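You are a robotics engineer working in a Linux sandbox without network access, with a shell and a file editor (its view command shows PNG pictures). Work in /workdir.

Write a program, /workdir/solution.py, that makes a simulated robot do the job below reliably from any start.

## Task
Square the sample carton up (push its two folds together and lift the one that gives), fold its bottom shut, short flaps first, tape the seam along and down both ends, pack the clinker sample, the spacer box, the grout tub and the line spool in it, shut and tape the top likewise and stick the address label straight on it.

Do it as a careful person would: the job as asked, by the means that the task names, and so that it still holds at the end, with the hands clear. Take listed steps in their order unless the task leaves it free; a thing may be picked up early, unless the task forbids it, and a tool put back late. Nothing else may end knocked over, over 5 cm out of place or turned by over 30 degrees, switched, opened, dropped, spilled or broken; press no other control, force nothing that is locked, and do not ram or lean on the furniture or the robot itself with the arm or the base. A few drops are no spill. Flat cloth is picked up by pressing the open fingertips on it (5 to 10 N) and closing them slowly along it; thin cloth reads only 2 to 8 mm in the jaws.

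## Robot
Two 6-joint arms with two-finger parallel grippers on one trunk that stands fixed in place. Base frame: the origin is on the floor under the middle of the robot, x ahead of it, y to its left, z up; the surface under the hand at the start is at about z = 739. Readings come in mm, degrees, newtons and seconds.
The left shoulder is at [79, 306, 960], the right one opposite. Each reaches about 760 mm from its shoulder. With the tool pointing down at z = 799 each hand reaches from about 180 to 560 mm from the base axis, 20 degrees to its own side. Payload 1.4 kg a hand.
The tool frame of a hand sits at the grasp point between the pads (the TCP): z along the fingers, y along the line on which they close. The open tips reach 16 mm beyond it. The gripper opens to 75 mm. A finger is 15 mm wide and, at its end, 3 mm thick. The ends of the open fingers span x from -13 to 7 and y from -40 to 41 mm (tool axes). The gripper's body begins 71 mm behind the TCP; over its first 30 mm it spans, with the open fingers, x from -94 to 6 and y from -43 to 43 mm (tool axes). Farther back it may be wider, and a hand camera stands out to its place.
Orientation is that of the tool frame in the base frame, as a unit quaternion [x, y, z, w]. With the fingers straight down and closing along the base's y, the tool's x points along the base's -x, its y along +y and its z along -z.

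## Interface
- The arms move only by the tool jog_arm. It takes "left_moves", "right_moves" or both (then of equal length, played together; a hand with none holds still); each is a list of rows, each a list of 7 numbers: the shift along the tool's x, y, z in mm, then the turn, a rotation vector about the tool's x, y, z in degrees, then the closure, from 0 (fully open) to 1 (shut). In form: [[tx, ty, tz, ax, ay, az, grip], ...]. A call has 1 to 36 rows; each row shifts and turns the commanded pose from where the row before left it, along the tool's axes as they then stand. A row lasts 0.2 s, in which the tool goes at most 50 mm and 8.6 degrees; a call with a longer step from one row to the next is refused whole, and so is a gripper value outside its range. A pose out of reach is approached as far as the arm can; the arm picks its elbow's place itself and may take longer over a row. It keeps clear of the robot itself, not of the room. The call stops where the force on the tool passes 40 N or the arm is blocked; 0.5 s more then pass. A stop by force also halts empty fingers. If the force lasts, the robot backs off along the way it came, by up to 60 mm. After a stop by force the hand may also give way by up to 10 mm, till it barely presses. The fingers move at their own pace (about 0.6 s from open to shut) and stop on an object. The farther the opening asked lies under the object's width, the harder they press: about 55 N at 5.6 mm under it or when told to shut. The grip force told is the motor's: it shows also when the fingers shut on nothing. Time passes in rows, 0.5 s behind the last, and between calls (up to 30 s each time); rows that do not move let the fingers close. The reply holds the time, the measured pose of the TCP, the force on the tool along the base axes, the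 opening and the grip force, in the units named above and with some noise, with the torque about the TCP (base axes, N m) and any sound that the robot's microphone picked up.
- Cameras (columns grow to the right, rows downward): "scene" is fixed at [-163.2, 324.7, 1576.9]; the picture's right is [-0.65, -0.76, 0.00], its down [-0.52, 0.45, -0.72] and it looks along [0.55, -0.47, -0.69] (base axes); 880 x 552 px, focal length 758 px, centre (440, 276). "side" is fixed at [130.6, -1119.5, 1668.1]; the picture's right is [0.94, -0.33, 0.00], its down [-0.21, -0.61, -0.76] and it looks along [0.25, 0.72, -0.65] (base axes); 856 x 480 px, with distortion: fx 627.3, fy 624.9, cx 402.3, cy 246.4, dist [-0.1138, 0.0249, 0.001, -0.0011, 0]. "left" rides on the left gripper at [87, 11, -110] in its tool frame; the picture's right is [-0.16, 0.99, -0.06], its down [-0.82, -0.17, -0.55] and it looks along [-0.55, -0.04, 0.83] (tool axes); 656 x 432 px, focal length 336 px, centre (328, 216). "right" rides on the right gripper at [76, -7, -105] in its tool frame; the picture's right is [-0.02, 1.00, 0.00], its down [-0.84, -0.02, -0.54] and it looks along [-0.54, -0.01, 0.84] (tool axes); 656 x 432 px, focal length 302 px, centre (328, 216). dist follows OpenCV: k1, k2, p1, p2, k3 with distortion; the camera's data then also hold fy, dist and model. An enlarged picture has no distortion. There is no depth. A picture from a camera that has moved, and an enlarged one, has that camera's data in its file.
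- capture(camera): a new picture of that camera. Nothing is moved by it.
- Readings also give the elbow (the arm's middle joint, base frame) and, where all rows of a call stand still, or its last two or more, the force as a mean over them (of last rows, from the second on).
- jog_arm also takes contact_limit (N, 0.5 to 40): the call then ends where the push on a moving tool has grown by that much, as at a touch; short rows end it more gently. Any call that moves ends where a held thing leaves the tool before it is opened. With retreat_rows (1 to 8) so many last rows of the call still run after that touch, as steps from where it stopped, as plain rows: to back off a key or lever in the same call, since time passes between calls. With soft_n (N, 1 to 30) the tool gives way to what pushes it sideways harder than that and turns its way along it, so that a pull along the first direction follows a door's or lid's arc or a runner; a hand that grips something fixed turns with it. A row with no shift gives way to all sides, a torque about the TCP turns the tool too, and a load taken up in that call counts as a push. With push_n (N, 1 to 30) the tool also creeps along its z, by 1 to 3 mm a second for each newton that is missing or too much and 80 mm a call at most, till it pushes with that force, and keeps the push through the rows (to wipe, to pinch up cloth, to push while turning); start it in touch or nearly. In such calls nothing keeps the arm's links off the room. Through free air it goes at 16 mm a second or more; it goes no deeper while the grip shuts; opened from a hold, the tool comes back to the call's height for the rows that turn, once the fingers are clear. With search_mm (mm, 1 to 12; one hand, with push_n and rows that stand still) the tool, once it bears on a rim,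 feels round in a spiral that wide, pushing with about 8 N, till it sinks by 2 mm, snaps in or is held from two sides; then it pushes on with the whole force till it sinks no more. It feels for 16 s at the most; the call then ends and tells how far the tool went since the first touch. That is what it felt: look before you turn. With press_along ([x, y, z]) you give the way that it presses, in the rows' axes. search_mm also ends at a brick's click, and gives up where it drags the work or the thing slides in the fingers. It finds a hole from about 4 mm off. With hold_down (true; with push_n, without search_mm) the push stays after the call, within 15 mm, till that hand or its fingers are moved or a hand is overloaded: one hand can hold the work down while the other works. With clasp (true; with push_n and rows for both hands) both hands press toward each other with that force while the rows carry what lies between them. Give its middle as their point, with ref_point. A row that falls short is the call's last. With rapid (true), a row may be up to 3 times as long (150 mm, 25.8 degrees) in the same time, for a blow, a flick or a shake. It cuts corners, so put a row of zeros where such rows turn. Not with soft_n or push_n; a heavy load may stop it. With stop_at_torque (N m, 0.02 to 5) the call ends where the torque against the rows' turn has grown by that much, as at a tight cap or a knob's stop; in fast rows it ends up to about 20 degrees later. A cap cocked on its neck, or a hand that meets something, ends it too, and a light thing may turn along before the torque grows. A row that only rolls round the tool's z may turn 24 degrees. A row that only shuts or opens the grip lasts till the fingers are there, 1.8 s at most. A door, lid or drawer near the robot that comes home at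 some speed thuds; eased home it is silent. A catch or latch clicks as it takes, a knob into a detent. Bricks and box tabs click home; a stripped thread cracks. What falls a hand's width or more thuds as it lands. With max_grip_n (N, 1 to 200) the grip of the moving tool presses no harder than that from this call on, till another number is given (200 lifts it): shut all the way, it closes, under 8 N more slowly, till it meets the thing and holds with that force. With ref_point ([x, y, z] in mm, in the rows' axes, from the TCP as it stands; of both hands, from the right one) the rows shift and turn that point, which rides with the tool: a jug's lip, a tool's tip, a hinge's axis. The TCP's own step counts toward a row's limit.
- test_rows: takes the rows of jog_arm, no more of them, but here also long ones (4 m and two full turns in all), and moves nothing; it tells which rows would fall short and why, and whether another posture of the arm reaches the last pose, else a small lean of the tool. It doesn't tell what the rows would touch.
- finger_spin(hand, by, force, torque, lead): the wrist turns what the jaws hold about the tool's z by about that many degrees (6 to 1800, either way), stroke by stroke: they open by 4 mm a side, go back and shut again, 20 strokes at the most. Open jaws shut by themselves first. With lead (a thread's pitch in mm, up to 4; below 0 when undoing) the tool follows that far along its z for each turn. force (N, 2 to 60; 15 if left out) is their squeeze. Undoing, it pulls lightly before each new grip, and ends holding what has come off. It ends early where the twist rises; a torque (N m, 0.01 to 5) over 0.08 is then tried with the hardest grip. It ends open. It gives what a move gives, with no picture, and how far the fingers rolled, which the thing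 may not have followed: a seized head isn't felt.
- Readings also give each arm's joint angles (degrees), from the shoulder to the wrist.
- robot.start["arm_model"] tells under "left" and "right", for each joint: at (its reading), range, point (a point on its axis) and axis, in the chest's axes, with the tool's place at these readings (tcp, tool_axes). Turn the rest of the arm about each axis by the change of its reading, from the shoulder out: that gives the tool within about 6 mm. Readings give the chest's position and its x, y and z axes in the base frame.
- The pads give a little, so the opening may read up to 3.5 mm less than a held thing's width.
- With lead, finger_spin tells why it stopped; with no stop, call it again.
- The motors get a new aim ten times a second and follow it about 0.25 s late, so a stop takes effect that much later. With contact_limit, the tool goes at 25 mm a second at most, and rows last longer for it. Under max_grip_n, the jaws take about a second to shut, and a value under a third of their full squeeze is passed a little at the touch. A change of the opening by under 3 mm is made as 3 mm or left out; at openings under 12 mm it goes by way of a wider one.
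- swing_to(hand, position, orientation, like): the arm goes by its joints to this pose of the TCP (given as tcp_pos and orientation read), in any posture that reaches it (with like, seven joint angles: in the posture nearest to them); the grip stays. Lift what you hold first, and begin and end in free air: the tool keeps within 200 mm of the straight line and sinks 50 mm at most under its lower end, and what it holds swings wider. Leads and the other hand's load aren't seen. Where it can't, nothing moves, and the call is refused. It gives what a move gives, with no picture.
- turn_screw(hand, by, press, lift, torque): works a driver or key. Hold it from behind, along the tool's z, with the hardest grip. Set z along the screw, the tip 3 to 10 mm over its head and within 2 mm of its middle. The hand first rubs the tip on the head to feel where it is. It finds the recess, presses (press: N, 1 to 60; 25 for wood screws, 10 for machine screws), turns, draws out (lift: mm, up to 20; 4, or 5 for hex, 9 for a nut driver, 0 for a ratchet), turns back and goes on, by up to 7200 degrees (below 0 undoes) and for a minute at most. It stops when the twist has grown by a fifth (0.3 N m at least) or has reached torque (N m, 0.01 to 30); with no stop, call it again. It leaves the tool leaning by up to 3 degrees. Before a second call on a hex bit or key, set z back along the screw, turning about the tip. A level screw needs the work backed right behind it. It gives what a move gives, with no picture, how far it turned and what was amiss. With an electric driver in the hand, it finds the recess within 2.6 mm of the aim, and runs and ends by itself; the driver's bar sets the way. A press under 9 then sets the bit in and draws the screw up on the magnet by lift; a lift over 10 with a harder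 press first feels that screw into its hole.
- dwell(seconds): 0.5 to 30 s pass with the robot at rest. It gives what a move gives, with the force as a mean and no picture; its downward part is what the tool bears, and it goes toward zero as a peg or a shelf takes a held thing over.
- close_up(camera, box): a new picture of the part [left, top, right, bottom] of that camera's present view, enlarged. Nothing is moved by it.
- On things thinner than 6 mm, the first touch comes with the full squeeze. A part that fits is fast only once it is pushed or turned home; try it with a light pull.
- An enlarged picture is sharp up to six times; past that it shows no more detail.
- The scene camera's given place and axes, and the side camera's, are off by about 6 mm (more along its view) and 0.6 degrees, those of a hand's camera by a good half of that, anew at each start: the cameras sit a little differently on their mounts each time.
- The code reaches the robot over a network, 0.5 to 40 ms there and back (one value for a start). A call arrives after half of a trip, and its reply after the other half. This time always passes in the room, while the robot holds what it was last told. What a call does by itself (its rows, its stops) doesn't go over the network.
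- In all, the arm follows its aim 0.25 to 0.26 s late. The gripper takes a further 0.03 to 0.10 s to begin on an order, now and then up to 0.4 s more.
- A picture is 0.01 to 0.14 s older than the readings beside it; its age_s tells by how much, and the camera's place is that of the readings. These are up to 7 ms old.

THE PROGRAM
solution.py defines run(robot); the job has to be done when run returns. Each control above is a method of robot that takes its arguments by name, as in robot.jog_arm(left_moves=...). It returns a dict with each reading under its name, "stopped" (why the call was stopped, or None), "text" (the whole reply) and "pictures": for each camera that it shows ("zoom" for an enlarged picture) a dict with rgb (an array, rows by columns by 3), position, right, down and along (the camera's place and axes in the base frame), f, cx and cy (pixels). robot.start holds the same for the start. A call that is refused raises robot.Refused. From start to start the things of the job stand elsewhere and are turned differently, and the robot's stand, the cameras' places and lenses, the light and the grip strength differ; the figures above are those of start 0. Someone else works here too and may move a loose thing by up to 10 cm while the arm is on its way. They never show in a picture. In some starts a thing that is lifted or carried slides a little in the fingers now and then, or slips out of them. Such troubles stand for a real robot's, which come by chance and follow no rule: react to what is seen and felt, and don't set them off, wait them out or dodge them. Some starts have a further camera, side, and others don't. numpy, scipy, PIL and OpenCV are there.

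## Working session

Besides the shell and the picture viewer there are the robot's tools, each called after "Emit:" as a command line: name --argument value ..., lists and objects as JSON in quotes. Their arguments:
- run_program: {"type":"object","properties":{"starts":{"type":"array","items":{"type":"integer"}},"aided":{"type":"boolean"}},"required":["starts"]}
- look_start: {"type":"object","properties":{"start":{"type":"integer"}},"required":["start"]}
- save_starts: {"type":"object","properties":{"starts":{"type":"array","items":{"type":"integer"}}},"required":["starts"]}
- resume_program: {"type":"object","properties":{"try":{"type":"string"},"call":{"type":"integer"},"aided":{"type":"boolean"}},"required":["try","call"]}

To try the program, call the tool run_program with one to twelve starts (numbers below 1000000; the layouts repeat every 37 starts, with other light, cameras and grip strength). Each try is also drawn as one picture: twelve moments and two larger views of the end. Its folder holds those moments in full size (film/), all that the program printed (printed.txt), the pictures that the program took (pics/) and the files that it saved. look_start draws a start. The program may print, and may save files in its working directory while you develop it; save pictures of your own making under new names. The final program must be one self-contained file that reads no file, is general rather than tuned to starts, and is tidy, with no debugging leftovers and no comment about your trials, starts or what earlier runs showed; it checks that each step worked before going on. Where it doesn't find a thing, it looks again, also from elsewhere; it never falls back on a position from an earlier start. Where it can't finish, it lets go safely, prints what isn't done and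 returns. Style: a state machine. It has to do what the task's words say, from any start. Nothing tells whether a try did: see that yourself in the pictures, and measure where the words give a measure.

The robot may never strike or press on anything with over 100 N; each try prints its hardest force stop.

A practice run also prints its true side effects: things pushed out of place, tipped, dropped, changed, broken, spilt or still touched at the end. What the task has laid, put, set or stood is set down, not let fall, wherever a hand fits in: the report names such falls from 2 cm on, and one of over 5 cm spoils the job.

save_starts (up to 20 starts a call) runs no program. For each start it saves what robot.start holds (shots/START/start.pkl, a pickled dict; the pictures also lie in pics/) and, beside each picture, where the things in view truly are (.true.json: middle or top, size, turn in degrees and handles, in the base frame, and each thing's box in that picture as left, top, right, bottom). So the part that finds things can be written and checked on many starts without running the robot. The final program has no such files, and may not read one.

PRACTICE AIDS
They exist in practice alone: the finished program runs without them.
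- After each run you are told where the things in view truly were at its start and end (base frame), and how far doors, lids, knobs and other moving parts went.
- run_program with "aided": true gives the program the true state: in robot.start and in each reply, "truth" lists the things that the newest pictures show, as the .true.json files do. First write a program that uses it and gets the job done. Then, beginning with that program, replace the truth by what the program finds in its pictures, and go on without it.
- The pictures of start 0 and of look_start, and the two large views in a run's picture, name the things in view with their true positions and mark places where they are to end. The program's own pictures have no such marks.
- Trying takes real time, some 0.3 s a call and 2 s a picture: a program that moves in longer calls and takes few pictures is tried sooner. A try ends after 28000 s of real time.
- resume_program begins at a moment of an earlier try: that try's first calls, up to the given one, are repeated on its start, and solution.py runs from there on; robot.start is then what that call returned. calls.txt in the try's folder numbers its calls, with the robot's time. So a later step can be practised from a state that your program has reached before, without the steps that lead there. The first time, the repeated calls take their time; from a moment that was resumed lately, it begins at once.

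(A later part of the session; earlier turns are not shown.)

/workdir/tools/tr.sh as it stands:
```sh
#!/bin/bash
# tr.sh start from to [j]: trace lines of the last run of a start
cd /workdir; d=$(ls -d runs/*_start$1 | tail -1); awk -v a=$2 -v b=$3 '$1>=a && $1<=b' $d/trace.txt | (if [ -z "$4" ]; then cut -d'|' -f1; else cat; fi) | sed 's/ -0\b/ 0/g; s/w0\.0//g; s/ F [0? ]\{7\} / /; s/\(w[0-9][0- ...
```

```bash
cd /workdir && sed -n 1,370p src/k_job.py
```

```text
# ---------------------------------------------------------------- the job

WORK_PLACES = ((470, -225, 33), (485, -200, 35), (445, -250, 30))
HAND_OVER = vec(340, 20)
SLOTS = {"grout tub": (-12, -74), "line spool": (40, 72), "clinker sample": (-26, 22), "spacer box": (38, -8)}
STEPS = ("find the things", "square the carton up", "shut and tape the bottom", *(f"pack the {name}" for name in SLOTS),
         "shut and tape the top", "stick the label on", "put the tape gun back")


def swept(frame, xs, ys):
    """Balls that cover a rectangle on the bench."""
    x, y = (np.linspace(low + 20, high - 20, int(high - low) // 30) for low, high in (xs, ys))
    return carried(frame, np.array([(*point, 20, 20) for point in itertools.product(x, y)]))


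def work_space(place):
    """The part of the bench that the carton and the hands need at a work place."""
    return np.vstack([swept(placed(*place), (-115, 120), (-150, 150)), swept(placed(*place), (-85, 0), (-230, -150)),
                      swept(placed(*place), (-40, 40), (140, 200))])


class Job:
    """The state machine: each state is a method that does and checks one step and returns the next state."""

    def __init__(self, robot):
        self.rig = Rig(robot)
        self.left, self.right = self.rig.hands
        self.scene = Scene(self.rig)
        self.porter = Porter(self.rig, self.scene)
        self.work_place = self.gun_home = self.squaring = self.fork = self.twist = None
        self.to_do, self.rivals, self.pushes = list(STEPS), [], itertools.cycle(PUSHES)
        self.history, self.flaps_apart, self.strip = [], False, None

    def run(self):
        state = self.survey
        while self.to_do and self.count(self.recover) < 7 and self.count(state) < 30:
            self.history.append((self.to_do[0], state))
            try:
                state = state()
            except (Trouble, ValueError) as trouble:
                print(f"Trouble in trying to {self.to_do[0]}: {trouble}")
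                state = self.recover
        for move in (self.let_go, *(functools.partial(hand.travel, REST[hand.side]) for hand in self.rig.hands)):
            with contextlib.suppress(Trouble):
                move()
        print("Not done: " + "; ".join(self.to_do) if self.to_do else "The carton is packed, taped and labelled.")

    def count(self, state, recent=0):
        """How often a state has been entered for the present step, at all or among some recent states."""
        return self.history[-recent:].count((self.to_do[0], state))

    def step_done(self):
        del self.to_do[0]
        return self.decide

    def decide(self):
        """Choose the state that suits the carton and the next step."""
        carton, step = self.scene.carton, self.to_do[0]
        if self.scene.places[GUN][3]:
            return self.lay_gun
        if step == "square the carton up":
            return self.clear if carton.corner < 42 else self.step_done()
        if carton.lying:
            return self.stand
        if self.strip:
            return self.check_tape
        if carton.corner < 76 and not carton.sealed and carton.flaps.max() < 20:
            return self.true_up
        if step.startswith(("shut", "pack")) and self.astray():
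            return self.realign
        if step.startswith("pack") and not carton.sealed:
            return self.tip_over
        if carton.flaps[:2].min() < 10 and not self.flaps_apart:
            return self.spread
        if step.startswith("shut"):
            return self.ready_gun
        if step == "stick the label on":
            return self.stick_label if len(self.left.load) else self.peel_label
        return self.pack if step.startswith("pack") else self.tidy

    def recover(self):
        """Free the hands and see how things stand; an item that keeps making trouble has to wait for the others."""
        self.let_go()
        if self.to_do[0] == "find the things":
            return self.survey
        carton = self.inspect(shift=14, turn=6, corner=8 * (not self.scene.carton.sealed), flaps=3, rivals=self.rivals)
        self.rivals = []
        if carton.corner < 8:
            self.scene.note(CARTON, carton.place)
            self.find_flat_carton()
        if self.to_do[0].startswith("shut") and not carton.lying and not self.strip:
            self.scene.read_flaps()
        if self.to_do[0].startswith("pack") and self.count(self.recover) % 2 == 0:
            self.to_do.sort(key=lambda step, stuck=self.to_do[0]: (not step.startswith("pack"), step == stuck))
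        return self.decide

    # ---- shared moves

    def let_go(self):
        for hand in self.rig.hands[::-1]:
            hand.back_off()
        if self.porter.under_way:
            self.porter.break_off()

    def astray(self):
        """Whether the carton is too far off the work place; with its long flaps down, only once that may have made trouble."""
        carton = self.scene.carton
        miss = carton.place - self.work_place
        matters = carton.flaps[2:].min() < 45 or self.count(self.recover) > 0
        return matters and max(norm(miss[:2]) / 9, abs(miss[2]) / 2) > 1 + 0.3 * self.count(self.realign, 8)

    def watch(self, hand):
        """Stand by, looking at the carton."""
        post = self.scene.viewpoint(hand, self.scene.carton.frame[:3, 3], *((420, 50) if hand is self.right else (540, 0)))
        hand.travel(post, None if len(hand.load) else 75)

    def inspect(self, **doubts):
        for hand in self.rig.hands:
            self.watch(hand)
        self.right.move(self.right.aim)
        return self.follow(**doubts)

    def follow(self, **doubts):
        if not self.scene.track(**doubts):
            raise Trouble("the carton is not as expected")
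        return self.scene.carton

    def find_flat_carton(self):
        for hand in self.rig.hands:
            self.watch(hand)
        return self.scene.locate(CARTON, self.right)

    def park(self, name, keep_out, suits=None):
        """Bring an item to the free place nearest to where both hands reach, of those that suit."""
        upright, grips = Carton(*self.work_place, False, False).blocks(), handling(name, self.scene.places[name]).grips

        def stays_in_reach(place):
            return any(self.porter.pick_up(hand, name, grip, place, upright)[2] > 3 for grip in grips[::2] for hand in self.rig.hands)

        spots = sorted(itertools.product(range(240, 600, 15), range(-160, 440, 15)), key=lambda spot: norm(spot - HAND_OVER))
        places = ((*spot, yaw) for spot in spots for yaw in KINDS[name].yaws[::3])
        goals = list(itertools.islice(filter(suits or stays_in_reach, self.porter.free_places(name, places, keep_out)), 0, 24, 3))
        if not goals:
            raise Trouble(f"there is no room to set the {name} aside")
        hand = self.porter.bring(name, self.rig.hands, Site(goals))
        self.scene.locate(name, hand)
        hand.travel(REST[hand.side])

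    def shift_gun(self, places):
        """Bring the gun to one of some places, or at least nearer if it has fallen where it cannot be taken up."""
        if self.porter.plan(GUN, [self.right], Site([self.scene.places[GUN]], enough=0)).margin < -3:
            self.haul_gun()
        elif goals := list(itertools.islice(places, 30)):
            self.porter.bring(GUN, [self.right], Site(goals))
        else:
            raise Trouble("there is no room for the tape gun")
        self.scene.locate(GUN, self.right)

    def haul_gun(self):
        hand, here = self.right, self.scene.places[GUN][:3]
        how, others = handling(GUN, here), self.rig.obstacles("bench", "backdrop", GUN)

        def suits(place):
            way = np.vstack([carried(placed(*stage), how.balls) for stage in np.linspace(here, place, 8)[2:]])
            rooms = (self.porter.pick_up(hand, GUN, grip, place + 25 * X)[2] for grip in how.grips)
            return block_clearance(way, others) > 5 and any(room > 8 for room in rooms)

        shifts = itertools.product(range(-300, 0, 30), range(-180, 181, 30), [0])
        goals = filter(suits, self.porter.free_places(GUN, here + sorted(shifts, key=norm), outline(others)))
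        ways = ((hauling(hand, here, goal, hand.bearing(here), pitch, roll), goal)
                for goal in itertools.islice(goals, 4) for pitch in (40, 45, 50, 56) for roll in (90, -90))
        legs, goal = choose(ways, lambda way: hand.margin(whole(way[0]), others, 50), "draw the tape gun nearer", 5)
        hand.reach(legs["reach"], 50)
        hand.move(*legs["draw"], step=8, hold=2)
        print('  hauled', I(here), I(goal), I(hand.force))
        self.scene.note(GUN, (*goal, 0))
        hand.leave(legs["leave"])

    # ---- states

    def survey(self):
        views = self.scene.survey()
        for name in KINDS:
            self.scene.find(name, views)
        for name in (CARTON, GUN, FEEDER, *LOADS):
            if name not in self.rig.things:
                self.scene.locate(name, self.right if name in (CARTON, GUN) else self.left)
        self.scene.review((CARTON, GUN, *LOADS))
        self.gun_home = self.scene.places[GUN][:3]

        def merit(place):
            space = work_space(place)
            footing = apply(inverse(self.scene.edge) @ placed(*place), (-84, END, 0))[0]
            crowd = sum(block_clearance(space, self.rig.things[name]) < 0 for name in (*LOADS, GUN))
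            return min(footing + 10, block_clearance(space, self.rig.things[FEEDER]), 20) - 3 * crowd

        self.work_place = max(WORK_PLACES, key=merit)
        return self.step_done()

    def in_the_way(self, space):
        return [name for name in (*LOADS, GUN) if name in self.rig.things and block_clearance(space, self.rig.things[name]) < 5]

    def plan_squaring(self):
        """The plan for the nearest place at which the carton can be opened with the fewest things set aside."""
        here, going = self.scene.carton.place, self.in_the_way(work_space(self.work_place))
        loose = [block for name in (*LOADS, GUN) if name not in going for block in self.rig.things[name]]
        places = sorted(itertools.product(range(425, 540, 20), range(-320, -40, 20), (here[2], *range(-20, 31, 10))),
                        key=lambda place: norm((place - here) * (1, 1, 2)))
        places, draws = [place for place in places if norm((place - here) * (1, 1, 2)) > 14], self.count(self.draw)

        def plans():
            for place in [here] * int(here[0] > 405) + places:
                footing = apply(inverse(self.scene.edge) @ placed(*place), [(-50, 110, 0), (-50, -270, 0)])[:, 0].min()
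                plan = Squaring(self.rig, place, loose) if footing > (0 if place is here else 12) else None
                if plan and (plan.margin > max(2 - 2 * draws, -3) if place is here else plan.margin > 2 and plan.allows_drawing(here)):
                    yield plan

        return choose(itertools.islice(plans(), 15), lambda plan: -len(set(self.in_the_way(plan.space)) - set(going)),
                      "square the carton up", enough=-draws)

    def clear(self):
        """Set aside what lies where the hands or the carton have to go."""
        self.squaring = self.plan_squaring()
        keep_out = np.vstack([work_space(self.work_place), self.squaring.space])
        crowd = sorted(self.in_the_way(keep_out), key=lambda name: -self.scene.places[name][1])
        if not crowd:
            return self.square if self.squaring.place is self.scene.carton.place else self.draw
        if crowd[0] == GUN:
            shifts = itertools.product(range(-150, 61, 15), range(-150, 1, 15), range(-30, 31, 15))
            self.shift_gun(self.porter.free_places(GUN, self.scene.places[GUN][:3] + sorted(shifts, key=norm), keep_out))
        else:
            self.park(crowd[0], keep_out)
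        return self.clear

    def arrive(self, legs):
        """Bring hands (hand: legs) over the flat carton; tell whether it and the things round it still lie as they did."""
        for hand, way in legs.items():
            hand.travel(way["reach"][0], 0)
        moved = self.scene.carton.corner < 8 and self.scene.review((CARTON, GUN, *LOADS))
        if moved:
            self.find_flat_carton()
        return not moved

    def draw(self):
        """Draw the flat carton to the place where it is to be opened."""
        goal, legs = self.squaring.place, self.squaring.drawing(self.scene.carton.place)
        if not legs or self.scene.carton.corner > 20:
            raise Trouble("there is no room to draw the carton")
        if not self.arrive(legs):
            return self.clear
        for hand, way in legs.items():
            hand.move(*way["reach"][1:], step=10)
        self.rig.move({hand: way["draw"] for hand, way in legs.items()}, step=9, hold=2)
        probe(self, 'drawn ' + ''.join(I((h.tool - h.aim.tool)[:3, 3]) for h in legs))
        self.rig.move({hand: way["leave"] for hand, way in legs.items()}, step=10)
        self.scene.note(CARTON, goal)
        self.find_flat_carton()
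        print('  goal', I(goal))
        return self.clear

    def square(self):
        """Push the two folds together, lift the one that gives and lead it so far over that it springs back square."""
        plan, start, offsets = self.squaring, self.scene.carton.corner, []
        if not self.arrive({hand: plan.legs(hand) for hand in self.rig.hands}):
            return self.clear
        for hand in self.rig.hands:
            _, near, on_bench = plan.legs(hand)["reach"]
            hand.move(near, step=15)
            hand.settle()
            hand.move(on_bench.tool, on_bench, step=5, hold=2)
            offsets.append((hand.tool - on_bench.tool)[2, 3] * Z)
        higher, harder = next(self.pushes) if start < 8 else (0, 0.6)
        near, stop = plan.legs(self.left, offsets[0])["aim"]
        self.left.move(near, step=5)
        self.left.settle()
        self.left.move(stop, hold=1)
        offsets = vec(*offsets) + (self.left.tool - stop.tool)[:3, 3] @ plan.folds[:3, 0] * X + [0 * Z, higher * Z]
        left, right = (plan.legs(hand, offset, harder, start) for hand, offset in zip(self.rig.hands, offsets))
        self.rivals = [plan.carton(corner) for corner in range(2, 93, 15)]
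        self.right.move(*right["aim"], step=5)
        height = right["creep"][-1].tool[2, 3]
        for tolerance in np.linspace(0.7, 1.5, 8):
            right = plan.legs(self.right, offsets[1], harder, start)
            self.right.move(*right["creep"], step=5, hold=1)
            error = self.right.tool[2, 3] - height
            print('  creep %.1f' % error)
            if abs(error) < tolerance:
                break
            offsets[1] -= 0.7 * error * Z
        for stop, push in zip(left["open"], right["open"]):
            self.rig.move({self.left: [stop], self.right: [push]}, step=6)
            excess = norm(apply(self.left.tool - self.right.tool, TIP)) - norm(apply(stop.tool - push.tool, TIP))
            seen_push(self, excess)
            if excess < -30:
                raise Trouble("a fingertip slid off its fold")
        probe(self, 'span %.1f' % excess)
        if excess > 5:
            self.rig.move({self.left: left["undo"], self.right: right["undo"]}, step=8)
            raise Trouble("neither fold gave")
        self.rig.move({self.left: left["rise"], self.right: right["rise"]}, step=9)
        self.scene.note_carton(plan.carton(90))
        if (self.right.aim.tool - self.right.tool)[2, 3] > 20:
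            raise Trouble("a fingertip slid off its fold")
        self.left.move(*left["leave"], step=10)
        self.left.travel(REST["left"])
        self.right.move(*right["over"], step=9, hold=20)
        probe(self, 'over')
        self.right.move(*right["leave"], step=9)
        if self.inspect(shift=10, turn=3, corner=8, rivals=self.rivals[3:6]).corner < 42:
            raise Trouble("the carton did not open")
        self.rivals = []
        return self.step_done()

    def stand(self):
        """Pinch the upper flap of the lying carton and roll the carton upright at the work place."""
        carton, space = self.scene.carton, work_space(self.work_place)
        self.scene.review(LOADS)
        for name in set(self.in_the_way(space)) - {GUN}:
            self.park(name, space)
        upright = Carton(*self.work_place, False, carton.sealed, carton.corner)
        self.rivals = [carton, upright]
        options = {self.right: ((20, 30, 40, 50), (0, 8, 16, 24), (0, 20, -20, 35, -35), (0, 40, -30), (0, 180)),
                   self.left: ((20, 30, 40), (0,), (45, 55), (55,), (0,))}
        ways = ((hand, raising(carton, upright, y, aside, roll, droop, lean))
                for hand in options for droop, lean, aside, y, roll in itertools.product(*options[hand]))

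        def score(way):
            hand, path = way
            margin = hand.margin(path[:2], self.rig.obstacles("backdrop"), 75)
            return margin if margin < -3 else min(margin, hand.margin(path[2:], self.rig.obstacles("backdrop", CARTON), 50))

        hand, path = choose(ways, score, "stand the carton up", enough=10)
        hand.other.travel(REST[hand.other.side])
        hand.travel(path[0], 75)
        hand.move(path[1], step=10)
        hand.settle()
        hand.grip(0, 10, hold=5)
        probe(self, 'light')
        hand.move(*path[2:5], step=10)
        self.pinch(hand, widest=15)
        hand.move(*path[5:-1], step=15, hold=2)
        hand.grip(50, hold=2)
        self.scene.note_carton(upright)
        hand.move(path[-1], step=12)
        self.flaps_apart = False
        self.inspect(shift=12, turn=5, corner=0 if carton.sealed else 10, flaps=4)
        self.rivals = []
        return self.decide

    def realign(self):
        """Bring the upright carton back to the work place."""
        carton = self.scene.carton
        goal = carton.moved(self.work_place)
        if carton.flaps[2:].min() < 45:
            self.tow(carton, goal)
        else:
            self.clasp(lambda hand: (shoving(hand, carton.frame, goal.frame, lean) for lean in (50, 65, 80, 35)), "shift the carton")
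        self.scene.note_carton(goal)
        self.inspect(shift=10, turn=4, corner=0 if carton.sealed else 4, flaps=4)
        return self.decide

    def tow(self, carton, goal):
        """Draw the carton by one of its long flaps."""
        blocks = self.rig.obstacles("backdrop", CARTON)
        drag = 0.5 * sum(weight for name, (_, weight) in LOADS.items() if f"pack the {name}" not in self.to_do)
        grips = ((self.right, 0, 0), (self.right, 0, 20), (self.right, -20, 35), (self.left, 20, 60), (self.right, -80, 55))
        ways = ((hand, towing(hand, carton.frame, goal.frame, drag, way, carton.flaps[k], *grip))
                for hand, *grip in grips for way, k in ((-1, FRONT), (1, BACK)) if carton.flaps[k] < 45)
```

```bash
cd /workdir && sed -n 371,720p src/k_job.py
```

```text
        def score(way):
            hand, legs = way
            return min(hand.margin(whole(legs), blocks, 50), hand.margin(legs["reach"], carton.blocks()[:2], 50))

        hand, legs = choose(ways, score, "draw the carton to its place", 10)
        self.watch(hand.other)
        hand.reach(legs["reach"], 50)
        self.pinch(hand)
        hand.move(*legs["draw"], step=9, turn=4, hold=2)
        hand.grip(40, hold=2)
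        hand.leave(legs["leave"])

    def clasp(self, ways, purpose):
        """Move the carton between both hands, each of which takes one of its ways."""
        legs = {hand: hand.choose(ways(hand), purpose, 75) for hand in self.rig.hands[::-1]}
        for hand in legs:
            hand.reach(legs[hand]["reach"], 75)
        for leg in ("clasp", "lead", "leave"):
            self.rig.move({hand: way[leg] for hand, way in legs.items()}, step=9, turn=6, hold=2)
            probe(self, leg)

    def pinch(self, *hands, widest=6):
        for hand in hands:
            hand.jaws = 0
        self.rig.move({hand: [hand.aim] for hand in hands}, hold=3, max_grip_n=200.0)
        if not all(1.2 < hand.width < widest for hand in hands):
            raise Trouble("the fingers did not get the flap")

    def bend(self, targets):
        self.left.move(*targets, step=8, turn=5, hold=2)
        if not 1.2 < self.left.width < 8 or gap(self.left.tool, self.left.aim.tool)[0] > 20:
            raise Trouble("the flap does not follow the left hand")

    def unpinch(self, legs):
        self.left.jaws = 24
        self.left.move(*legs["open"], hold=2)
        self.left.leave(legs["leave"], 10)

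    def gun_room(self, place):
        """How well the gun can be taken up for work from a place; a hand that has to lean far counts against it."""
        tool, _, room = self.porter.pick_up(self.right, GUN, WORKING_GRIP, place)
        return room - 20 * (abs(tool[2, 1]) > 0.2)

    def lay_gun(self):
        """Lay a gun that has come to stand upright on its side again."""
        hand, gun = self.right, placed(*self.scene.places[GUN][:3])
        ways = (toppling(hand, gun, pointing(hand.bearing(gun[:3, 3]) + aside, pitch, roll))
                for pitch, aside, roll in itertools.product((0, 15, 30, 45), (0, -30, 30), (0, 90, -90, 180)))

        def score(legs):
            return min(hand.margin(whole(legs), self.rig.obstacles("backdrop", GUN), 0), hand.margin(legs["reach"], self.rig.things[GUN], 0))

        legs = choose(ways, score, "lay the tape gun down", 8, -8)
        hand.reach(legs["reach"], 0)
        hand.move(*legs["push"], step=5, hold=2)
        hand.leave(legs["leave"])
        self.scene.note(GUN, (*apply(gun, 85 * Y)[:2], heading(gun[:, 0]), 0))
        self.scene.locate(GUN, hand)
        return self.decide

    def ready_gun(self):
        """Turn the gun on the bench, if need be, so that the hand can take it the right way round."""
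        here = self.scene.places[GUN][:3]
        if self.gun_room(here) > 8:
            return self.fold_short
        turns = [turn for turn in range(-180, 180, 10) if -20 < wrap(here[2] + turn) < 130]
        shifts = itertools.product(range(-210, 121, 30), range(-180, 151, 30), turns)
        places = self.porter.free_places(GUN, here + sorted(shifts, key=norm), work_space(self.work_place))
        self.shift_gun(place for place in places if self.gun_room(place) > 14 and self.gun_room(place - 6 * Z) > 14)
        return self.ready_gun

    def lead_long_flaps(self, way, purpose):
        """Pinch a long flap with each hand and lead both through the legs of a way."""
        (left, right), carton = self.rig.hands, self.scene.carton
        grips = {left: ((20, 60), (10, 64), (10, 68), (50, 62)), right: ((-10, 10), (-10, 20), (-10, 30), (-40, 20))}
        legs = {hand: hand.choose((way(hand, carton, *grip) for grip in grips[hand]), purpose, 40) for hand in grips}

        def both(leg):
            return {hand: legs[hand][leg] for hand in legs}

        for hand in legs:
            hand.reach(legs[hand]["reach"], 40)
        self.pinch(left, right)
        self.rig.move(both("press"), step=6, turn=4, hold=14)
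        probe(self, 'apart')
        self.rig.move(both("ease"), step=8, hold=1)
        left.jaws = right.jaws = 30
        self.rig.move({hand: [hand.aim] for hand in legs}, hold=2)
        self.rig.move(both("leave"), step=12)

    def true_up(self):
        """Square up an upright carton that has sprung back too far."""
        self.lead_long_flaps(shearing, "true the carton up")
        self.scene.note_carton(Carton(*self.scene.carton.place, False, False, 86))
        self.watch(self.right)
        self.inspect(shift=10, turn=5, corner=8, flaps=4)
        return self.decide

    def spread(self):
        """Bend the long flaps apart, so that they stay clear of the short ones and of what is packed."""
        self.lead_long_flaps(spreading, "spread the flaps")
        self.scene.expect({FRONT: -8, BACK: -8})
        self.watch(self.right)
        self.inspect(shift=8, turn=3, corner=0 if self.scene.carton.sealed else 4, flaps=4)
        self.flaps_apart = True
        return self.decide

    def fold_short(self):
        """Fold a short flap that still stands, so far down that it stays low."""
        hand, carton = self.right, self.scene.carton
        if carton.flaps[:2].min() > 58:
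            return self.hold_shut if carton.flaps.min() > 72 else self.fold_long
        k = int(carton.flaps[1] <= 58)
        legs = hand.choose((short_fold(hand, carton.frame, 1 - 2 * k, carton.flaps[k], pitch) for pitch in (15, 20, 10, 30, 40)),
                           "fold a short flap", 40)
        self.watch(self.left)
        hand.reach(legs["reach"], 50)
        self.pinch(hand)
        hand.move(*legs["fold"], step=8, turn=5)
        for (*_, hand.jaws), aim in zip(UNPINCHING, legs["open"]):
            hand.move(aim, step=12, turn=7)
        hand.move(*legs["press"], step=8, hold=10)
        probe(self, 'pressed')
        hand.move(*legs["leave"], step=12)
        self.scene.expect({k: 70})
        if self.inspect(shift=10, turn=4, corner=4, flaps=3, unknown=[k]).flaps[k] < 10:
            self.flaps_apart = False
        return self.decide

    def fold_long(self):
        """Fold the long flaps with the left hand while the right one keeps down what is shut."""
        left, right = self.rig.hands
        carton = self.scene.carton
        back, front = (left.choose((long_fold(left, carton.frame, way, carton.flaps[k], pitch) for pitch in (72, 78, 84, 90)),
                                   "fold a long flap", 40) for way, k in ((1, BACK), (-1, FRONT)))
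        iron = right.choose((ironing(right, carton.frame, lean) for lean in (14, 20, 26, 32, 38)), "keep the short flaps down")
        keep = right.choose((keeping(right, carton.frame, lean) for lean in (0, 4, 8, 12, 16, 24)), "keep the long flaps down", 45)
        left.reach(back["reach"], 40)
        self.pinch(left)
        right.travel(iron["reach"][0], 0)
        if carton.flaps[2:].max() < 22:
            right.move(*iron["reach"][1:], step=12, hold=2)
            probe(self, 'iron')
            self.bend(back["begin"])
            right.move(*iron["leave"], step=20)
        self.bend(back["fold"])
        right.move(*keep["reach"], step=12)
        probe(self, 'back')
        self.unpinch(back)
        right.move(*keep["back"], step=8)
        self.scene.expect({LEFT: 90, RIGHT: 90, BACK: 90})
        left.reach(front["reach"], 40)
        self.pinch(left)
        self.bend(front["begin"])
        self.bend(front["fold"])
        probe(self, 'front')
        right.move(*keep["lift"], step=10)
        right.jaws = 45
        right.move(*keep["spread"], step=8, hold=1)
        right.settle()
        right.move(*keep["both"], step=8, hold=1)
        probe(self, 'both')
        self.unpinch(front)
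        probe(self, 'out')
        right.move(*keep["shut"], step=8, hold=1)
        probe(self, 'shut')
        self.scene.expect({FRONT: 90})
        return self.hold_shut

    def hold_shut(self):
        """Take both long flaps over with the left hand, so that the right one is free for the gun."""
        left, right = self.rig.hands
        box = self.follow(shift=10, corner=2).frame
        self.fork = left.choose((forking(left, box, pitch) for pitch in (45, 52, 60)), "hold the long flaps", 49, [right.aim])
        left.reach(self.fork["reach"], 49)
        for aim in self.fork["press"]:
            left.move(aim, step=10)
        right.leave([right.aim.tool, shifted(right.aim.tool, 15 * Z)])
        self.watch(right)
        if self.follow(unknown=(FRONT, BACK)).flaps.min() < 72:
            raise Trouble("the long flaps are not shut")
        self.scene.expect({FRONT: 90, BACK: 90})
        return self.tape

    def tape(self):
        """Tape the seam from the right wall to the left one; halfway the left hand makes room and holds a corner."""
        left, right = self.rig.hands
        gun = self.porter.approach(GUN, lambda: self.porter.plan(GUN, [right], Site([self.scene.places[GUN]]), [WORKING_GRIP]))
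        gun = self.porter.take(gun)
        skew = np.clip(0.7 * (self.work_place[2] - self.scene.carton.place[2]), -2, 4)
        right.travel(taping(right, self.scene.carton.frame, gun.grip, skew)["reach"][0], step=25)
        right.settle()
        box, grip = self.follow().frame, self.porter.true_grip(gun)
        legs = taping(right, box, grip, skew)
        holds = (pressing(left, box, spot, pointing(yaw, pitch, roll), 16)
                 for spot, pitch, yaw, roll in itertools.product(((60, 82), (64, 88), (70, 98)), (68, 75), (-122, -129), (-70, -50)))
        hold = left.choose(holds, "hold the carton for taping", 0, [aim for leg in list(legs)[4:] for aim in legs[leg]])
        right.move(legs["reach"][-1], step=15)
        right.settle()
        heard = right.move(*legs["stick"], step=8, hold=5)
        probe(self, 'stick')
        if "rip" not in heard and not any("rip" in right.move(aim, step=6, hold=3) for aim in legs["urge"]):
            raise Trouble("the tape did not take")
        heard = right.move(*legs["begin"], step=6, turn=4)
        if gap(right.tool, right.aim.tool)[0] > 28:
            raise Trouble("the gun is caught")
        left.leave(self.fork["leave"])
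        left.reach(hold["reach"], 0)
        for aim in hold["press"]:
            left.move(aim, step=10)
        heard += right.move(*legs["along"], step=7, turn=4)
        self.tape_end(box, grip, skew)
        self.strip = "broken" if "snap" in heard else "whole"
        right.move(*legs["leave"], step=15)
        left.leave(hold["leave"])
        left.travel(REST["left"])
        self.porter.put(gun._replace(put=gun.put @ inverse(gun.grip) @ self.porter.true_grip(gun)), 30)
        return self.check_tape

    def tape_end(self, box, grip, skew):
        """Roll over the left edge and down the wall, pulling harder where the gun stays behind, and cut the tape."""
        hand, roller, drag = self.right, apply(inverse(grip), ROLLER + 29 * Z), 0.4
        for leg, way in (("edge", box[:3, 1]), ("end", -Z)):
            hand.move(*taping(hand, box, grip, skew, drag)[leg], step=5, turn=4, hold=1)
            for _ in range(3):
                distance, force = hand.lag(roller, way)
                probe(self, '%s lag %.0f' % (leg, distance))
                if distance < 4:
                    break
                drag = min(drag + force, 8)
                hand.move(taping(hand, box, grip, skew, drag)[leg][-1], step=7, turn=4, hold=1)
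        for aim in taping(hand, box, grip, skew, drag)["cut"]:
            heard = hand.move(aim, step=8, turn=3, hold=1)
            probe(self, 'cut')
            if "snap" in heard:
                break

    def check_tape(self):
        """Look at the new strip, also from the right, where no fixed camera may see it."""
        wall = self.scene.carton.wall(RIGHT)
        view = self.scene.look(self.right, wall[:3, 3], 280, heading(-wall[:3, 0]) - self.right.bearing(wall[:3, 3]) - 15, 50)
        self.inspect()
        self.scene.views.append(view)
        strip, self.strip = self.strip, None
        if strip == "broken" or not all(self.scene.tape_shows()):
            raise Trouble("the tape does not lie along the seam and down both ends")
        return self.step_done()

    def tip_over(self):
        """Clasp the carton by its end walls and roll it onto its back, short of the feeder."""
        carton = self.scene.carton
        x, y = carried(inverse(carton.frame), outline(self.rig.things[FEEDER])).T[:2]
        pull = np.clip(280 - x[y < 150].min(initial=999), 144, 180)
        leans = sorted(itertools.product((35, 50, 65, 80), (0, 10, 20, 30, 42)), key=lambda lean: lean[1] - lean[0])
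        lying = Carton(*apply(carton.frame, (6, 22, 0))[:2], carton.place[2], True, True, carton.corner)
        self.rivals = [carton, lying]
        self.clasp(lambda hand: (tipping(hand, carton.frame, pull, *lean) for lean in leans), "tip the carton over")
        self.scene.note_carton(lying)
        self.inspect(shift=12, turn=5, flaps=3)
        return self.stand

    def pack(self):
        """Put the next item into its place in the carton, by way of the middle of the bench if it is out of reach."""
        name, carton = self.to_do[0].removeprefix("pack the "), self.scene.carton
        if all(abs(apply(inverse(carton.frame), (*self.scene.places[name][:2], 0))[:2]) < (80, 110)):
            return self.step_done()
        slot, tries = carton.frame[:3, :2] @ SLOTS[name], min(self.count(self.pack), 5)
        site = Site([carton.place + slot + 90 * Z], 8.0, (200 * Z - slot / 3, 120 * Z, 48 * Z), -10.0, 6.0)
        hands = self.rig.hands[::-1]
        holds = sorted(((self.porter.stance(hand, name, grip, site)[2], hand, grip) for hand in hands
                        for grip in handling(name, self.scene.places[name]).grips), key=lambda hold: -min(hold[0], site.enough))
        least = max(min(holds[0][0], 3) - 2 * tries, -3)

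        def handy(place):
            return any(room > least + 1 and self.porter.pick_up(hand, name, grip, place)[2] > 6 - tries
                       for room, hand, grip in holds[:4 * tries])

        if self.porter.plan(name, hands, site).margin < least:
            self.park(name, outline(carton.blocks()), handy)
        self.porter.bring(name, hands, site)
        self.scene.track()
        return self.step_done()

    def peel_label(self):
        """Peel the label off the feeder, held so that it can be laid along the seam."""
        left, box = self.left, self.scene.carton.frame
        self.scene.look(left, vec(*self.scene.places[FEEDER][:2], 75), 280)
        self.scene.locate(FEEDER, left)
        twists = [rot(roll * Z) @ rot(aside * Y) for aside in (0, -20, 20, -40, 40) for roll in (-90, 90)]
        ways = ((peeling(left, self.scene.places[FEEDER], pitch, twist), twist) for twist in twists for pitch in (72, 80, 64, 56))

        def score(way):
            return min(left.margin(whole(way[0]), self.rig.obstacles("backdrop", FEEDER), 26),
                       left.margin(whole(laying(left, box, 64, way[1])), self.rig.obstacles("backdrop", CARTON), 0))

        legs, self.twist = choose(ways, score, "take the label", 10)
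        left.reach(legs["reach"], 26)
        left.grip(0, hold=3)
        left.carry(string_of_balls(30 * Z, 110 * Z, 35, 3))
        left.move(*legs["peel"], step=6)
        return self.stick_label

    def stick_label(self):
        """Lay the label beside the seam, hold it down while the left hand draws out, and dab it on."""
        left, right = self.rig.hands
        box = self.scene.carton.frame
        left.travel(laying(left, box, 64, self.twist)["reach"][0], step=20)
        left.carry()
        left.settle()
        self.scene.views = self.scene.glance(box[:3, 3], 260)
        held = self.scene.label_place(box @ HELD_LABEL, (5, 5, 5, 5, 2, 4))
        if not held:
            raise Trouble("the label is not in the left hand")
        spot = box @ placed(*LABEL, -held[2]) @ pose(-held[0] * X)
        lay = left.choose((laying(left, spot, pitch, self.twist) for pitch in (64, 58, 70)), "lay the label")
        left.move(*lay["reach"], *lay["lay"], step=6)
        left.settle()
        probe(self, 'laid', True)
        axes = choose((pointing(yaw, pitch, roll) for pitch in (20, 35) for yaw in (50, 0, 90) for roll in (50, 0, -50)),
                      lambda axes: right.margin(whole(pressing(right, box, LABEL, axes, 0)), self.rig.obstacles("backdrop", CARTON), 0),
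                      "press the label")
        press = pressing(right, box, (LABEL[0], -20), axes, 12)
        right.reach(press["reach"], 0)
        right.move(*press["press"], step=8)
        left.jaws = 15
        left.move(*lay["open"], hold=3)
        left.leave(lay["leave"], 7)
        self.watch(left)
        right.move(*press["leave"], step=12)
        for y in range(-50, 51, 20):
            right.move(*whole(pressing(right, box, (LABEL[0], y), axes, 6)), step=14)
        box = self.inspect().frame
        if not self.scene.label_shows():
            raise Trouble("the label is not on the carton")
        stuck = self.scene.label_place(box @ pose((*LABEL, TOP + 1)), (8, 8, 0, 0, 0, 4))
        if stuck and abs(stuck[2]) > 8:
            print(f"The label lies {abs(stuck[2]):.0f} degrees askew.")
        return self.step_done()

    def tidy(self):
        """Put the gun back where it lay."""
        miss = self.scene.places[GUN][:3] - self.gun_home
        if norm(miss[:2]) < 25 and abs(wrap(miss[2])) < 12:
            return self.step_done()
        shifts = itertools.product(range(-20, 21, 10), range(-20, 21, 10), (0, -8, 8))
        self.shift_gun(iter(self.gun_home + sorted(shifts, key=norm)))
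        return self.tidy
```

```bash
cd /workdir && cat src/b_arm.py | sed -n 1,5p >/dev/null; cat src/d_rig.py
```

```text
# ---------------------------------------------------------------- motion

Aim = collections.namedtuple("Aim", "tool give")


def as_aim(target):
    return target if isinstance(target, Aim) else Aim(target, np.zeros(6))


def whole(legs):
    return [aim for leg in legs.values() for aim in leg]


class Hand:
    """One arm. Its targets are true tool poses, or aims that also exert a force."""

    FRICTION = vec(0.15, 0.3, 0.22, 0.2, 0.27, 0.25)

    def __init__(self, rig, side, start):
        self.rig, self.side, self.way = rig, side, 1 if side == "left" else -1
        self.model, self.chain = (Chain(start["arm_model"][side], vec(*start["chest position"])) for _ in range(2))
        self.chain.base = pose(-BENCH_HEIGHT * Z)
        self.take(start)
        self.camera = inverse(self.read) @ camera_pose(start["pictures"][side])
        self.mount = np.eye(4)
        self.jaws = self.width
        self.load, self.weight, self.load_centre = np.zeros((0, 4)), 0.0, np.zeros(3)
        self.start_from_here()

    def take(self, reply):
        self.read = pose(reply[self.side + "_tcp_pos"], Rotation.from_quat(reply[self.side + "_orientation"]).as_matrix())
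        self.joints = np.array(reply[self.side + "_joint angles"])[Chain.USED]
        self.force = np.array(reply.get(self.side + "_mean force", reply[self.side + "_wrist_force"]))
        self.width = reply[self.side + "_gripper_width"]

    def start_from_here(self):
        self.command, self.aim, self.lead = self.read, Aim(self.tool, -self.sag(self.tool)), np.zeros(6)

    def carry(self, balls=(), weight=0.0, centre=(0, 0, 0)):
        """Tell what the hand holds: its balls, its weight and where that acts, in the tool frame."""
        tool, give = self.aim.tool, self.aim.give + self.sag(self.aim.tool)
        self.load, self.weight, self.load_centre = np.reshape(balls, (-1, 4)), weight, centre
        self.aim = Aim(tool, give - self.sag(tool))

    def sag(self, tool):
        return self.pushing(tool, apply(tool, self.load_centre), self.weight * Z).give if self.weight else np.zeros(6)

    @property
    def other(self):
        return self.rig.right if self is self.rig.left else self.rig.left

    @property
    def tool(self):
        """Where the tool truly is."""
        return self.chain.forward(self.joints + self.chain.droop(self.joints))

    def bearing(self, point):
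        """The heading from the arm's foot to a point."""
        return heading(point - apply(self.chain.base, self.chain.foot))

    def shape(self, width=None):
        lens = self.camera[:3, 3] - 7 * self.camera[:3, 2]
        width = max(self.width, self.jaws) if width is None else width
        return np.vstack([[(*lens, 17)], string_of_balls(lens, vec(5, 0, -115), 7, 8)[2:], hand_balls(round(width)), self.load])

    def body(self):
        return self.chain.balls(self.joints, self.shape())

    def pushing(self, tool, point, force):
        return Aim(tool, self.chain.give(self.chain.solve(tool)[0], point, force))

    def lag(self, spot, way):
        """How far a spot of the hand stays behind its aim along a way, and the force that would take it there."""
        point = apply(self.aim.tool, spot)
        distance = (point - apply(self.tool, spot)) @ way
        return distance, distance / (1000 * np.radians(self.pushing(self.aim.tool, point, way).give) ** 2 @ Chain.STIFFNESS)

    def readings_for(self, tool):
        joints, spare = self.chain.solve(tool)
        if spare < -8:
            raise Trouble(f"the {self.side} hand cannot reach {tool[:3, 3].round()}")
        return joints - self.chain.droop(joints)

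    def command_for(self, joints, aim):
        low, high = self.model.range.T
        joints = joints + aim.give + self.sag(aim.tool)
        return self.model.forward(np.clip(joints, np.maximum(low + 1, vec(-180, -180, 22, -180, 0, -180)), high - 1))

    def rows_to(self, aim, count):
        """Rows (command, aim, lead) to an aim; each joint is led on by as much as its friction holds it back."""
        start, out = self.aim, []
        before = self.readings_for(start.tool)
        for share in np.linspace(0, 1, count + 1)[1:]:
            self.aim = Aim(blend(start.tool, aim.tool, share), start.give + share * (aim.give - start.give))
            joints = self.readings_for(self.aim.tool)
            self.lead = np.clip(self.lead + joints - before,
                                np.minimum(self.lead, -self.FRICTION), np.maximum(self.lead, self.FRICTION))
            out.append((self.command_for(joints + self.lead, self.aim), self.aim, self.lead))
            before = joints
        return out

    def steps(self, commands):
        """The robot's rows that lead through these commands."""
        steps = [inverse(a) @ b for a, b in zip([self.command, *commands], commands)]
        return [np.round([*step[:3, 3], *turn_of(step), np.clip(1 - self.jaws / 75, 0, 1)], 7).tolist() for step in steps]

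    def move(self, *targets, **how):
        return self.rig.move({self: targets}, **how)

    def settle(self):
        """In free air, take out the error that friction has left."""
        for gain in (1.0, 0.8):
            error = gap(self.tool, self.aim.tool)[0]
            if error < 1.8:
                break
            self.lead = self.lead + gain * min(1, 10 / error) * (self.readings_for(self.aim.tool) - self.joints)
            self.move(self.aim, hold=1)

    def grip(self, width, force=200.0, hold=1):
        self.jaws = width
        return self.move(self.aim, hold=hold, max_grip_n=force)

    def clearance(self, joints, blocks=None, width=None):
        """Room around the arm in one posture or a stack of them."""
        balls = self.chain.balls(joints, self.shape(width))
        return np.minimum(block_clearance(balls, self.rig.obstacles() if blocks is None else blocks),
                          block_clearance(balls[..., :-3, :], trunk(self.chain.base)) - 15)

    def margin(self, targets, blocks=None, width=None):
        """How well the arm can take all these poses: its least room in mm, a degree to a joint's end counting as 3."""
        postures, least = [], math.inf
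        for target in targets:
            joints, spare = self.chain.solve(as_aim(target).tool)
            if spare < 0:
                return spare - 100
            postures.append(joints)
            least = min(least, 3 * spare)
        return min(least, self.clearance(np.array(postures), blocks, width).min())

    def choose(self, ways, purpose, width=0, beside=()):
        """The first way (name of a leg: its targets) of working on the carton that the arm can take well.

        Beside are targets that the other hand has to go through while this one presses.
        """
        blocks = self.rig.obstacles("backdrop", CARTON)

        def score(legs):
            margin = self.margin(whole(legs), blocks, width)
            if beside and margin > -3:
                margin = min(margin, ball_clearance(self.sweep(legs["press"], width), self.other.sweep(beside)) - 4)
            if beside and margin > -3 and self.rig.arms_meet(self, legs["press"][-1:], beside):
                margin = -math.inf
            return margin

        return choose(ways, score, purpose)

    def sweep(self, targets, width=None):
        """The balls that the arm fills at all of these targets."""
        return np.vstack(self.chain.balls([self.chain.solve(as_aim(target).tool)[0] for target in targets], self.shape(width)))

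    def free_room(self, berth, joints):
        """Room around the arm, with so many times the berth given to the other one."""
        return np.minimum(self.clearance(joints), ball_clearance(self.chain.balls(joints, self.shape()), self.other.body()) / berth)

    def travel(self, target, jaws=None, step=35.0):
        """Go to a pose round all known obstacles; a swing on the spot then rids the command of the rows' summed errors."""
        tool = as_aim(target).tool
        if jaws is not None:
            self.jaws = jaws
        self.lead = np.clip(self.lead, -self.FRICTION, self.FRICTION)
        for margin, berth in ((30, 1.8), (30, 3), (12, 3.5), (12, 7), (12, 1)):
            ends = (self.chain.solve(end)[0] for end in (self.aim.tool, tool))
            way = route(self.chain, *ends, functools.partial(self.free_room, berth), margin)
            if way is not None:
                with contextlib.suppress(Hindrance):
                    self.move(*self.chain.forward(way[:-1]), tool, step=step)
                    break
        else:
            raise Trouble(f"the {self.side} hand finds no free way to {tool[:3, 3].round()}")
        with contextlib.suppress(Trouble):
            self.rig.call("swing_to", hand=self.side, position=self.command[:3, 3].tolist(),
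                          orientation=Rotation.from_matrix(self.command[:3, :3]).as_quat().tolist(),
                          like=np.insert(self.joints, 2, 0).tolist())

    def reach(self, targets, jaws):
        """Travel to the first target and go on straight, coming to rest exactly on the last."""
        self.travel(targets[0], jaws)
        self.move(*targets[1:], step=12)
        self.settle()

    def leave(self, targets, step=12):
        """Draw back from the carton, and make sure that it does not come along."""
        self.move(*targets, step=step, hold=1)
        if gap(self.tool, self.aim.tool)[0] > 14:
            raise Trouble(f"the {self.side} hand is caught")

    def back_off(self):
        """Stop pressing, let go of a flap and draw back into free air."""
        self.move(self.tool, step=10)
        if self.jaws == 0 and self.width > 1.2 and not len(self.load):
            self.grip(24, hold=2)
        ways = [shifted(self.aim.tool, up * Z - back * self.aim.tool[:3, 2])
                for back, up in ((60, 20), (45, 45), (0, 70), (60, 0), (25, 10), (0, 25))]
        if self.clearance(self.joints) < 25:
            self.move(choose(ways, lambda way: self.margin([way]), "draw back", least=-60), step=10)


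class Rig:
    """Both arms, the cameras and the things (name: blocks) that the arms have to keep off."""

    def __init__(self, robot):
        self.robot = robot
        self.left, self.right = self.hands = [Hand(self, side, robot.start) for side in SIDES]
        self.fixed = {name: View(name, picture, shifted(camera_pose(picture), -BENCH_HEIGHT * Z), [])
                      for name, picture in robot.start["pictures"].items() if name not in SIDES}
        self.things = {}

    def obstacles(self, *but):
        return [block for name, blocks in self.things.items() if name not in but for block in blocks]

    def call(self, control, **arguments):
        try:
            reply = getattr(self.robot, control)(**arguments)
        except self.robot.Refused as refusal:
            raise Trouble(f"{control} was refused: {refusal}") from None
        for hand in self.hands:
            if hand.side + "_tcp_pos" in reply:
                hand.take(reply)
        return reply

    def move(self, paths, step=35.0, turn=7.0, hold=0, **options):
        """Lead one hand or both (hand: targets) straight from target to target, in step; tell what was heard."""
        before = {hand: (hand.aim, hand.lead) for hand in paths}
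        rows = {hand: [] for hand in paths}
        try:
            for targets in zip(*paths.values()):
                aims = dict(zip(paths, map(as_aim, targets)))
                gaps = [gap(*(hand.command_for(hand.readings_for(a.tool), a) for a in (hand.aim, aim)))
                        for hand, aim in aims.items()]
                count = max(1, *(math.ceil(max(way / step, angle / turn)) for way, angle in gaps))
                for hand, aim in aims.items():
                    rows[hand] += hand.rows_to(aim, count)
        finally:
            for hand in paths:
                hand.aim, hand.lead = before[hand]
        rows = {hand: part + part[-1:] * hold for hand, part in rows.items()}
        return "".join(self.jog({hand: part[first:first + 36] for hand, part in rows.items()}, options)
                       for first in range(0, len(rows[hand]), 36))

    def arms_meet(self, hand, first, then):
        """Whether the arms would meet if a hand went through some targets and the other one then through its own."""
        paths = {hand: first + first[-1:] * len(then), hand.other: [hand.other.aim] * len(first) + then}
        moves = {hand.side + "_moves": hand.steps([hand.command_for(hand.readings_for(aim.tool), aim) for aim in path])
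                 for hand, path in paths.items()}
        return "other arm" in self.call("test_rows", **moves)["text"]

    def jog(self, rows, options):
        moves = {hand.side + "_moves": hand.steps([row[0] for row in part]) for hand, part in rows.items()}
        verdict = self.call("test_rows", **moves)["text"]
        if "fall short" in verdict:
            raise Hindrance(verdict)
        reply = self.call("jog_arm", **moves, **options)
        stop = reply["stopped"] or next((key for key in reply if "out of reach" in key), None)
        for hand, part in rows.items():
            hand.command, hand.aim, hand.lead = part[-1]
            if stop:
                hand.start_from_here()
        if stop:
            raise Trouble(stop)
        return str(reply.get("heard", ""))

    def view_of(self, camera, picture):
        if camera in SIDES:
            hand = self.hands[SIDES.index(camera)]
            correction = hand.tool @ hand.mount @ inverse(hand.model.forward(hand.joints))
        else:
            correction = self.fixed[camera].frame @ inverse(self.fixed[camera].told)
        return View(camera, picture, correction @ camera_pose(picture), [hand.body() for hand in self.hands])

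    def see(self, camera):
        return self.view_of(camera, self.call("capture", camera=camera)["pictures"][camera])

    def close_ups(self, centre, radius):
        """Enlarged pictures of a ball of space from the fixed cameras."""
        views = []
        for camera, whole in self.fixed.items():
            middle, reach, size = whole.project(centre), radius / whole.scale(centre), whole.rgb.shape[1::-1]
            box = np.clip([middle - reach, middle + reach], 0, size).astype(int)
            if (box[1] - box[0]).min() > max(16, 0.6 * reach):
                reply = self.call("close_up", camera=camera, box=box.ravel().tolist())
                views.append(self.view_of(camera, reply["pictures"]["zoom"]))
        return views
```

```bash
cd /workdir && ls runs/102_start271 | head -30; tools/tr.sh 271 1325 1356 | cut -c1-230
```

```text
calls.txt
film
film.png
log.txt
p01.pkl
p01_track.png
p02.pkl
p02_track.png
p03.pkl
p03_track.png
p04.pkl
p04_track.png
p05.pkl
p05_track.png
p06.pkl
p06_track.png
p07.pkl
p07_track.png
p08.pkl
p08_track.png
p09.pkl
p09_track.png
p10.pkl
p10_track.png
p11_slip.png
p12_slip.png
p13.pkl
p13_track.png
p14.pkl
p14_track.png
1327 <genexpr><reach L(66 76 69)e(0 0 0)f(-1 0 0)   
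1329 <genexpr><tape L(67 77 60)e(1 1 0)f(-1 3 0)   
1331 <genexpr><tape L(65 79 52)e(-1 4 -8)f(1 -1 5)   
1333 <genexpr><tape L(65 79 49)e(-1 3 -11)f(1 -1 11)   
1335 <genexpr><tape L(64 80 46)e(-2 4 -14)f(0 -2 15)   
1337 <genexpr><tape R(19 188 219)e(-1 1 -5)f(-1 0 4)w22  rrrrr 
1339 <genexpr><tape R(20 251 191)e(0 -1 -3)f(-2 -2 2)w22  r 
1341 <genexpr><tape_end R(20 279 190)e(0 2 -4)f(1 1 -3)w22   
1343 <genexpr><tape_end R(20 269 136)e(-1 -4 1)f(0 4 -3)w22  rr 
1345 <genexpr><tape_end R(20 246 149)e(0 -4 1)f(1 2 -5)w22   
1347 <genexpr><tape_end R(20 227 158)e(0 -4 2)f(0 3 -5)w22  snap 
1349 <genexpr><tape R(19 -92 314)e(0 -1 2)f(-2 3 -6)w22   
1351 <genexpr><leave L(64 84 61)e(-2 8 -28)f(-1 0 -4)   
1353 <genexpr><back_off R(21 -90 318)e(2 1 3)f(1 -1 -4)w22   
1355 <genexpr><back_off L(68 86 52)e(2 3 -10)f(-1 2 0)   
```

```bash
cd /workdir && ls runs/102_start271/*.pkl | tr '\n' ' '; grep -n "" runs/102_start271/log.txt | sed -n '/1280 TAPE/,/1385/p' | head; tools/tr.sh 271 1355 1390 | cut -c1-200; cat tools/pv.py; grep -n "def pressing" -A14 src/h_poses.py
```

```text
runs/102_start271/p01.pkl runs/102_start271/p02.pkl runs/102_start271/p03.pkl runs/102_start271/p04.pkl runs/102_start271/p05.pkl runs/102_start271/p06.pkl runs/102_start271/p07.pkl runs/102_start271/p08.pkl runs/102_start271/p09.pkl runs/102_start271/p10.pkl runs/102_start271/p13.pkl runs/102_start271/p14.pkl runs/102_start271/p15.pkl runs/102_start271/p16.pkl runs/102_start271/p17.pkl runs/102_start271/p18.pkl runs/102_start271/p19.pkl runs/102_start271/p20.pkl runs/102_start271/p21.pkl runs/102_start271/p22.pkl runs/102_start271/p23.pkl runs/102_start271/p24.pkl runs/102_start271/p25.pkl runs/102_start271/p26.pkl runs/102_start271/p27.pkl runs/102_start271/p28.pkl runs/102_start271/p30.pkl runs/102_start271/p31.pkl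 runs/102_start271/p32.pkl runs/102_start271/p33.pkl runs/102_start271/p34.pkl runs/102_start271/p35.pkl runs/102_start271/p36.pkl 98:1280 TAPE
99:  1286 find tape gun (430 -651 11) q0.72 err (0 0 0)
100:  miss tape gun right (0 0) q0.70
101:  down 0 (-1 0 0) open 24
102:  1308 track (470 -225 33) W88 (90 90 90 90) q0.43 | true 
103:  slip tape gun (-4 0 1 0 0 0) q0.46 true centre 
104:  at tape>leave
105:Trouble in trying to shut and tape the top: the left hand is caught
106:1352 RECOVER
107:  1385 track (470 -225 33) W88 (90 90 90 90) q0.26 | true 
1355 <genexpr><back_off L(68 86 52)e(2 3 -10)f(-1 2 0)   
1357 <genexpr><back_off L(95 135 82)e(0 6 -25)f(0 -2 -4)   
1359 <genexpr><travel R(-353 -331 28)e(2 -1 4)f(0 -2 -4)w22   
1362 <genexpr><put R(-356 -333 -24)e(0 -3 2)f(0 0 -4)w22   
1364 <genexpr><settle R(-354 -329 -27)e(1 0 -1)f(1 4 -4)w22   
1366 <genexpr><put R(-355 -330 -42)e(1 0 4)f(-1 2 -3)w22   
1368 <genexpr><put R(-357 -329 -44)e(-2 0 2)f(0 1 2)w22   
1370 <genexpr><grip R(-356 -329 -43)e(0 0 3)f(0 0 0)w32   
1372 <genexpr><put R(-357 -329 22)e(-1 1 -2)f(-1 3 -1)w32   
1374 <genexpr><travel L(-40 330 220)e(2 0 0)f(0 -1 1)w74   
1377 <genexpr><travel R(-171 8 221)e(1 1 0)f(0 -1 2)w74   
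1380 <genexpr><inspect R(-172 9 221)e(0 1 0)f(0 -1 0)w74   
1386 <genexpr><back_off R(-171 10 221)e(1 1 0)f(0 0 1)w74   
1388 <genexpr><back_off L(-41 330 220)e(0 0 0)f(0 -1 0)w74   
1390 <genexpr><travel L(-42 331 220)e(0 0 0)f(1 0 0)w74   
# pv.py START [index=-1] [size]: views of a saved track without overlay -> tmp/m.jpg
import sys,glob; sys.path[:0]=['/workdir']
from solution import *
r=sorted(glob.glob('runs/*_start'+sys.argv[1]) if '_' not in sys.argv[1] else ['runs/'+sys.argv[1]])[-1]; d=load(sorted(glob.glob(r+'/p*.pkl'))[int((sys.argv+[-1])[2])]); s=int((sys.argv+[400]*2)[3])
sheet([overlay(v,d['carton'].blocks(),s,1.05,[Block(v.frame,(9,9,9))]) for v in d['views'] if len(sys.argv)<5 or v.camera in sys.argv[4:]],'tmp/m.jpg',len(sys.argv[4:]) or len(d['views']))
167:def pressing(hand, box, spot, axes, force):
168-    """The legs of pressing the shut fingers on a spot of the carton's top."""
169-    def at(height, down=0):
170-        return on(hand, box, (*spot, TOP + height), axes, down, TIP - np.clip(100 * axes[2], (-10, -3, 0), (10, 3, 0)))
171-
172-    return {"reach": [at(30), at(8)], "press": [at(0, down) for down in np.linspace(0, force, 4)], "leave": [at(0), at(30)]}
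173-
174-
175-def taping(hand, box, grip, skew, drag=0.4):
176-    """The legs of rolling the gun up the right wall, along the seam and down the left wall, and of tipping its blade in.
177-
178-    The gun may be held a little askew, which keeps the arms apart if the carton is turned.
179-    """
180-    def at(y, z, facing, lean, force=0, off=0, pull=drag):
181-        normal, ahead = vec(0, sin(facing), cos(facing)), vec(0, cos(facing), -sin(facing))
```

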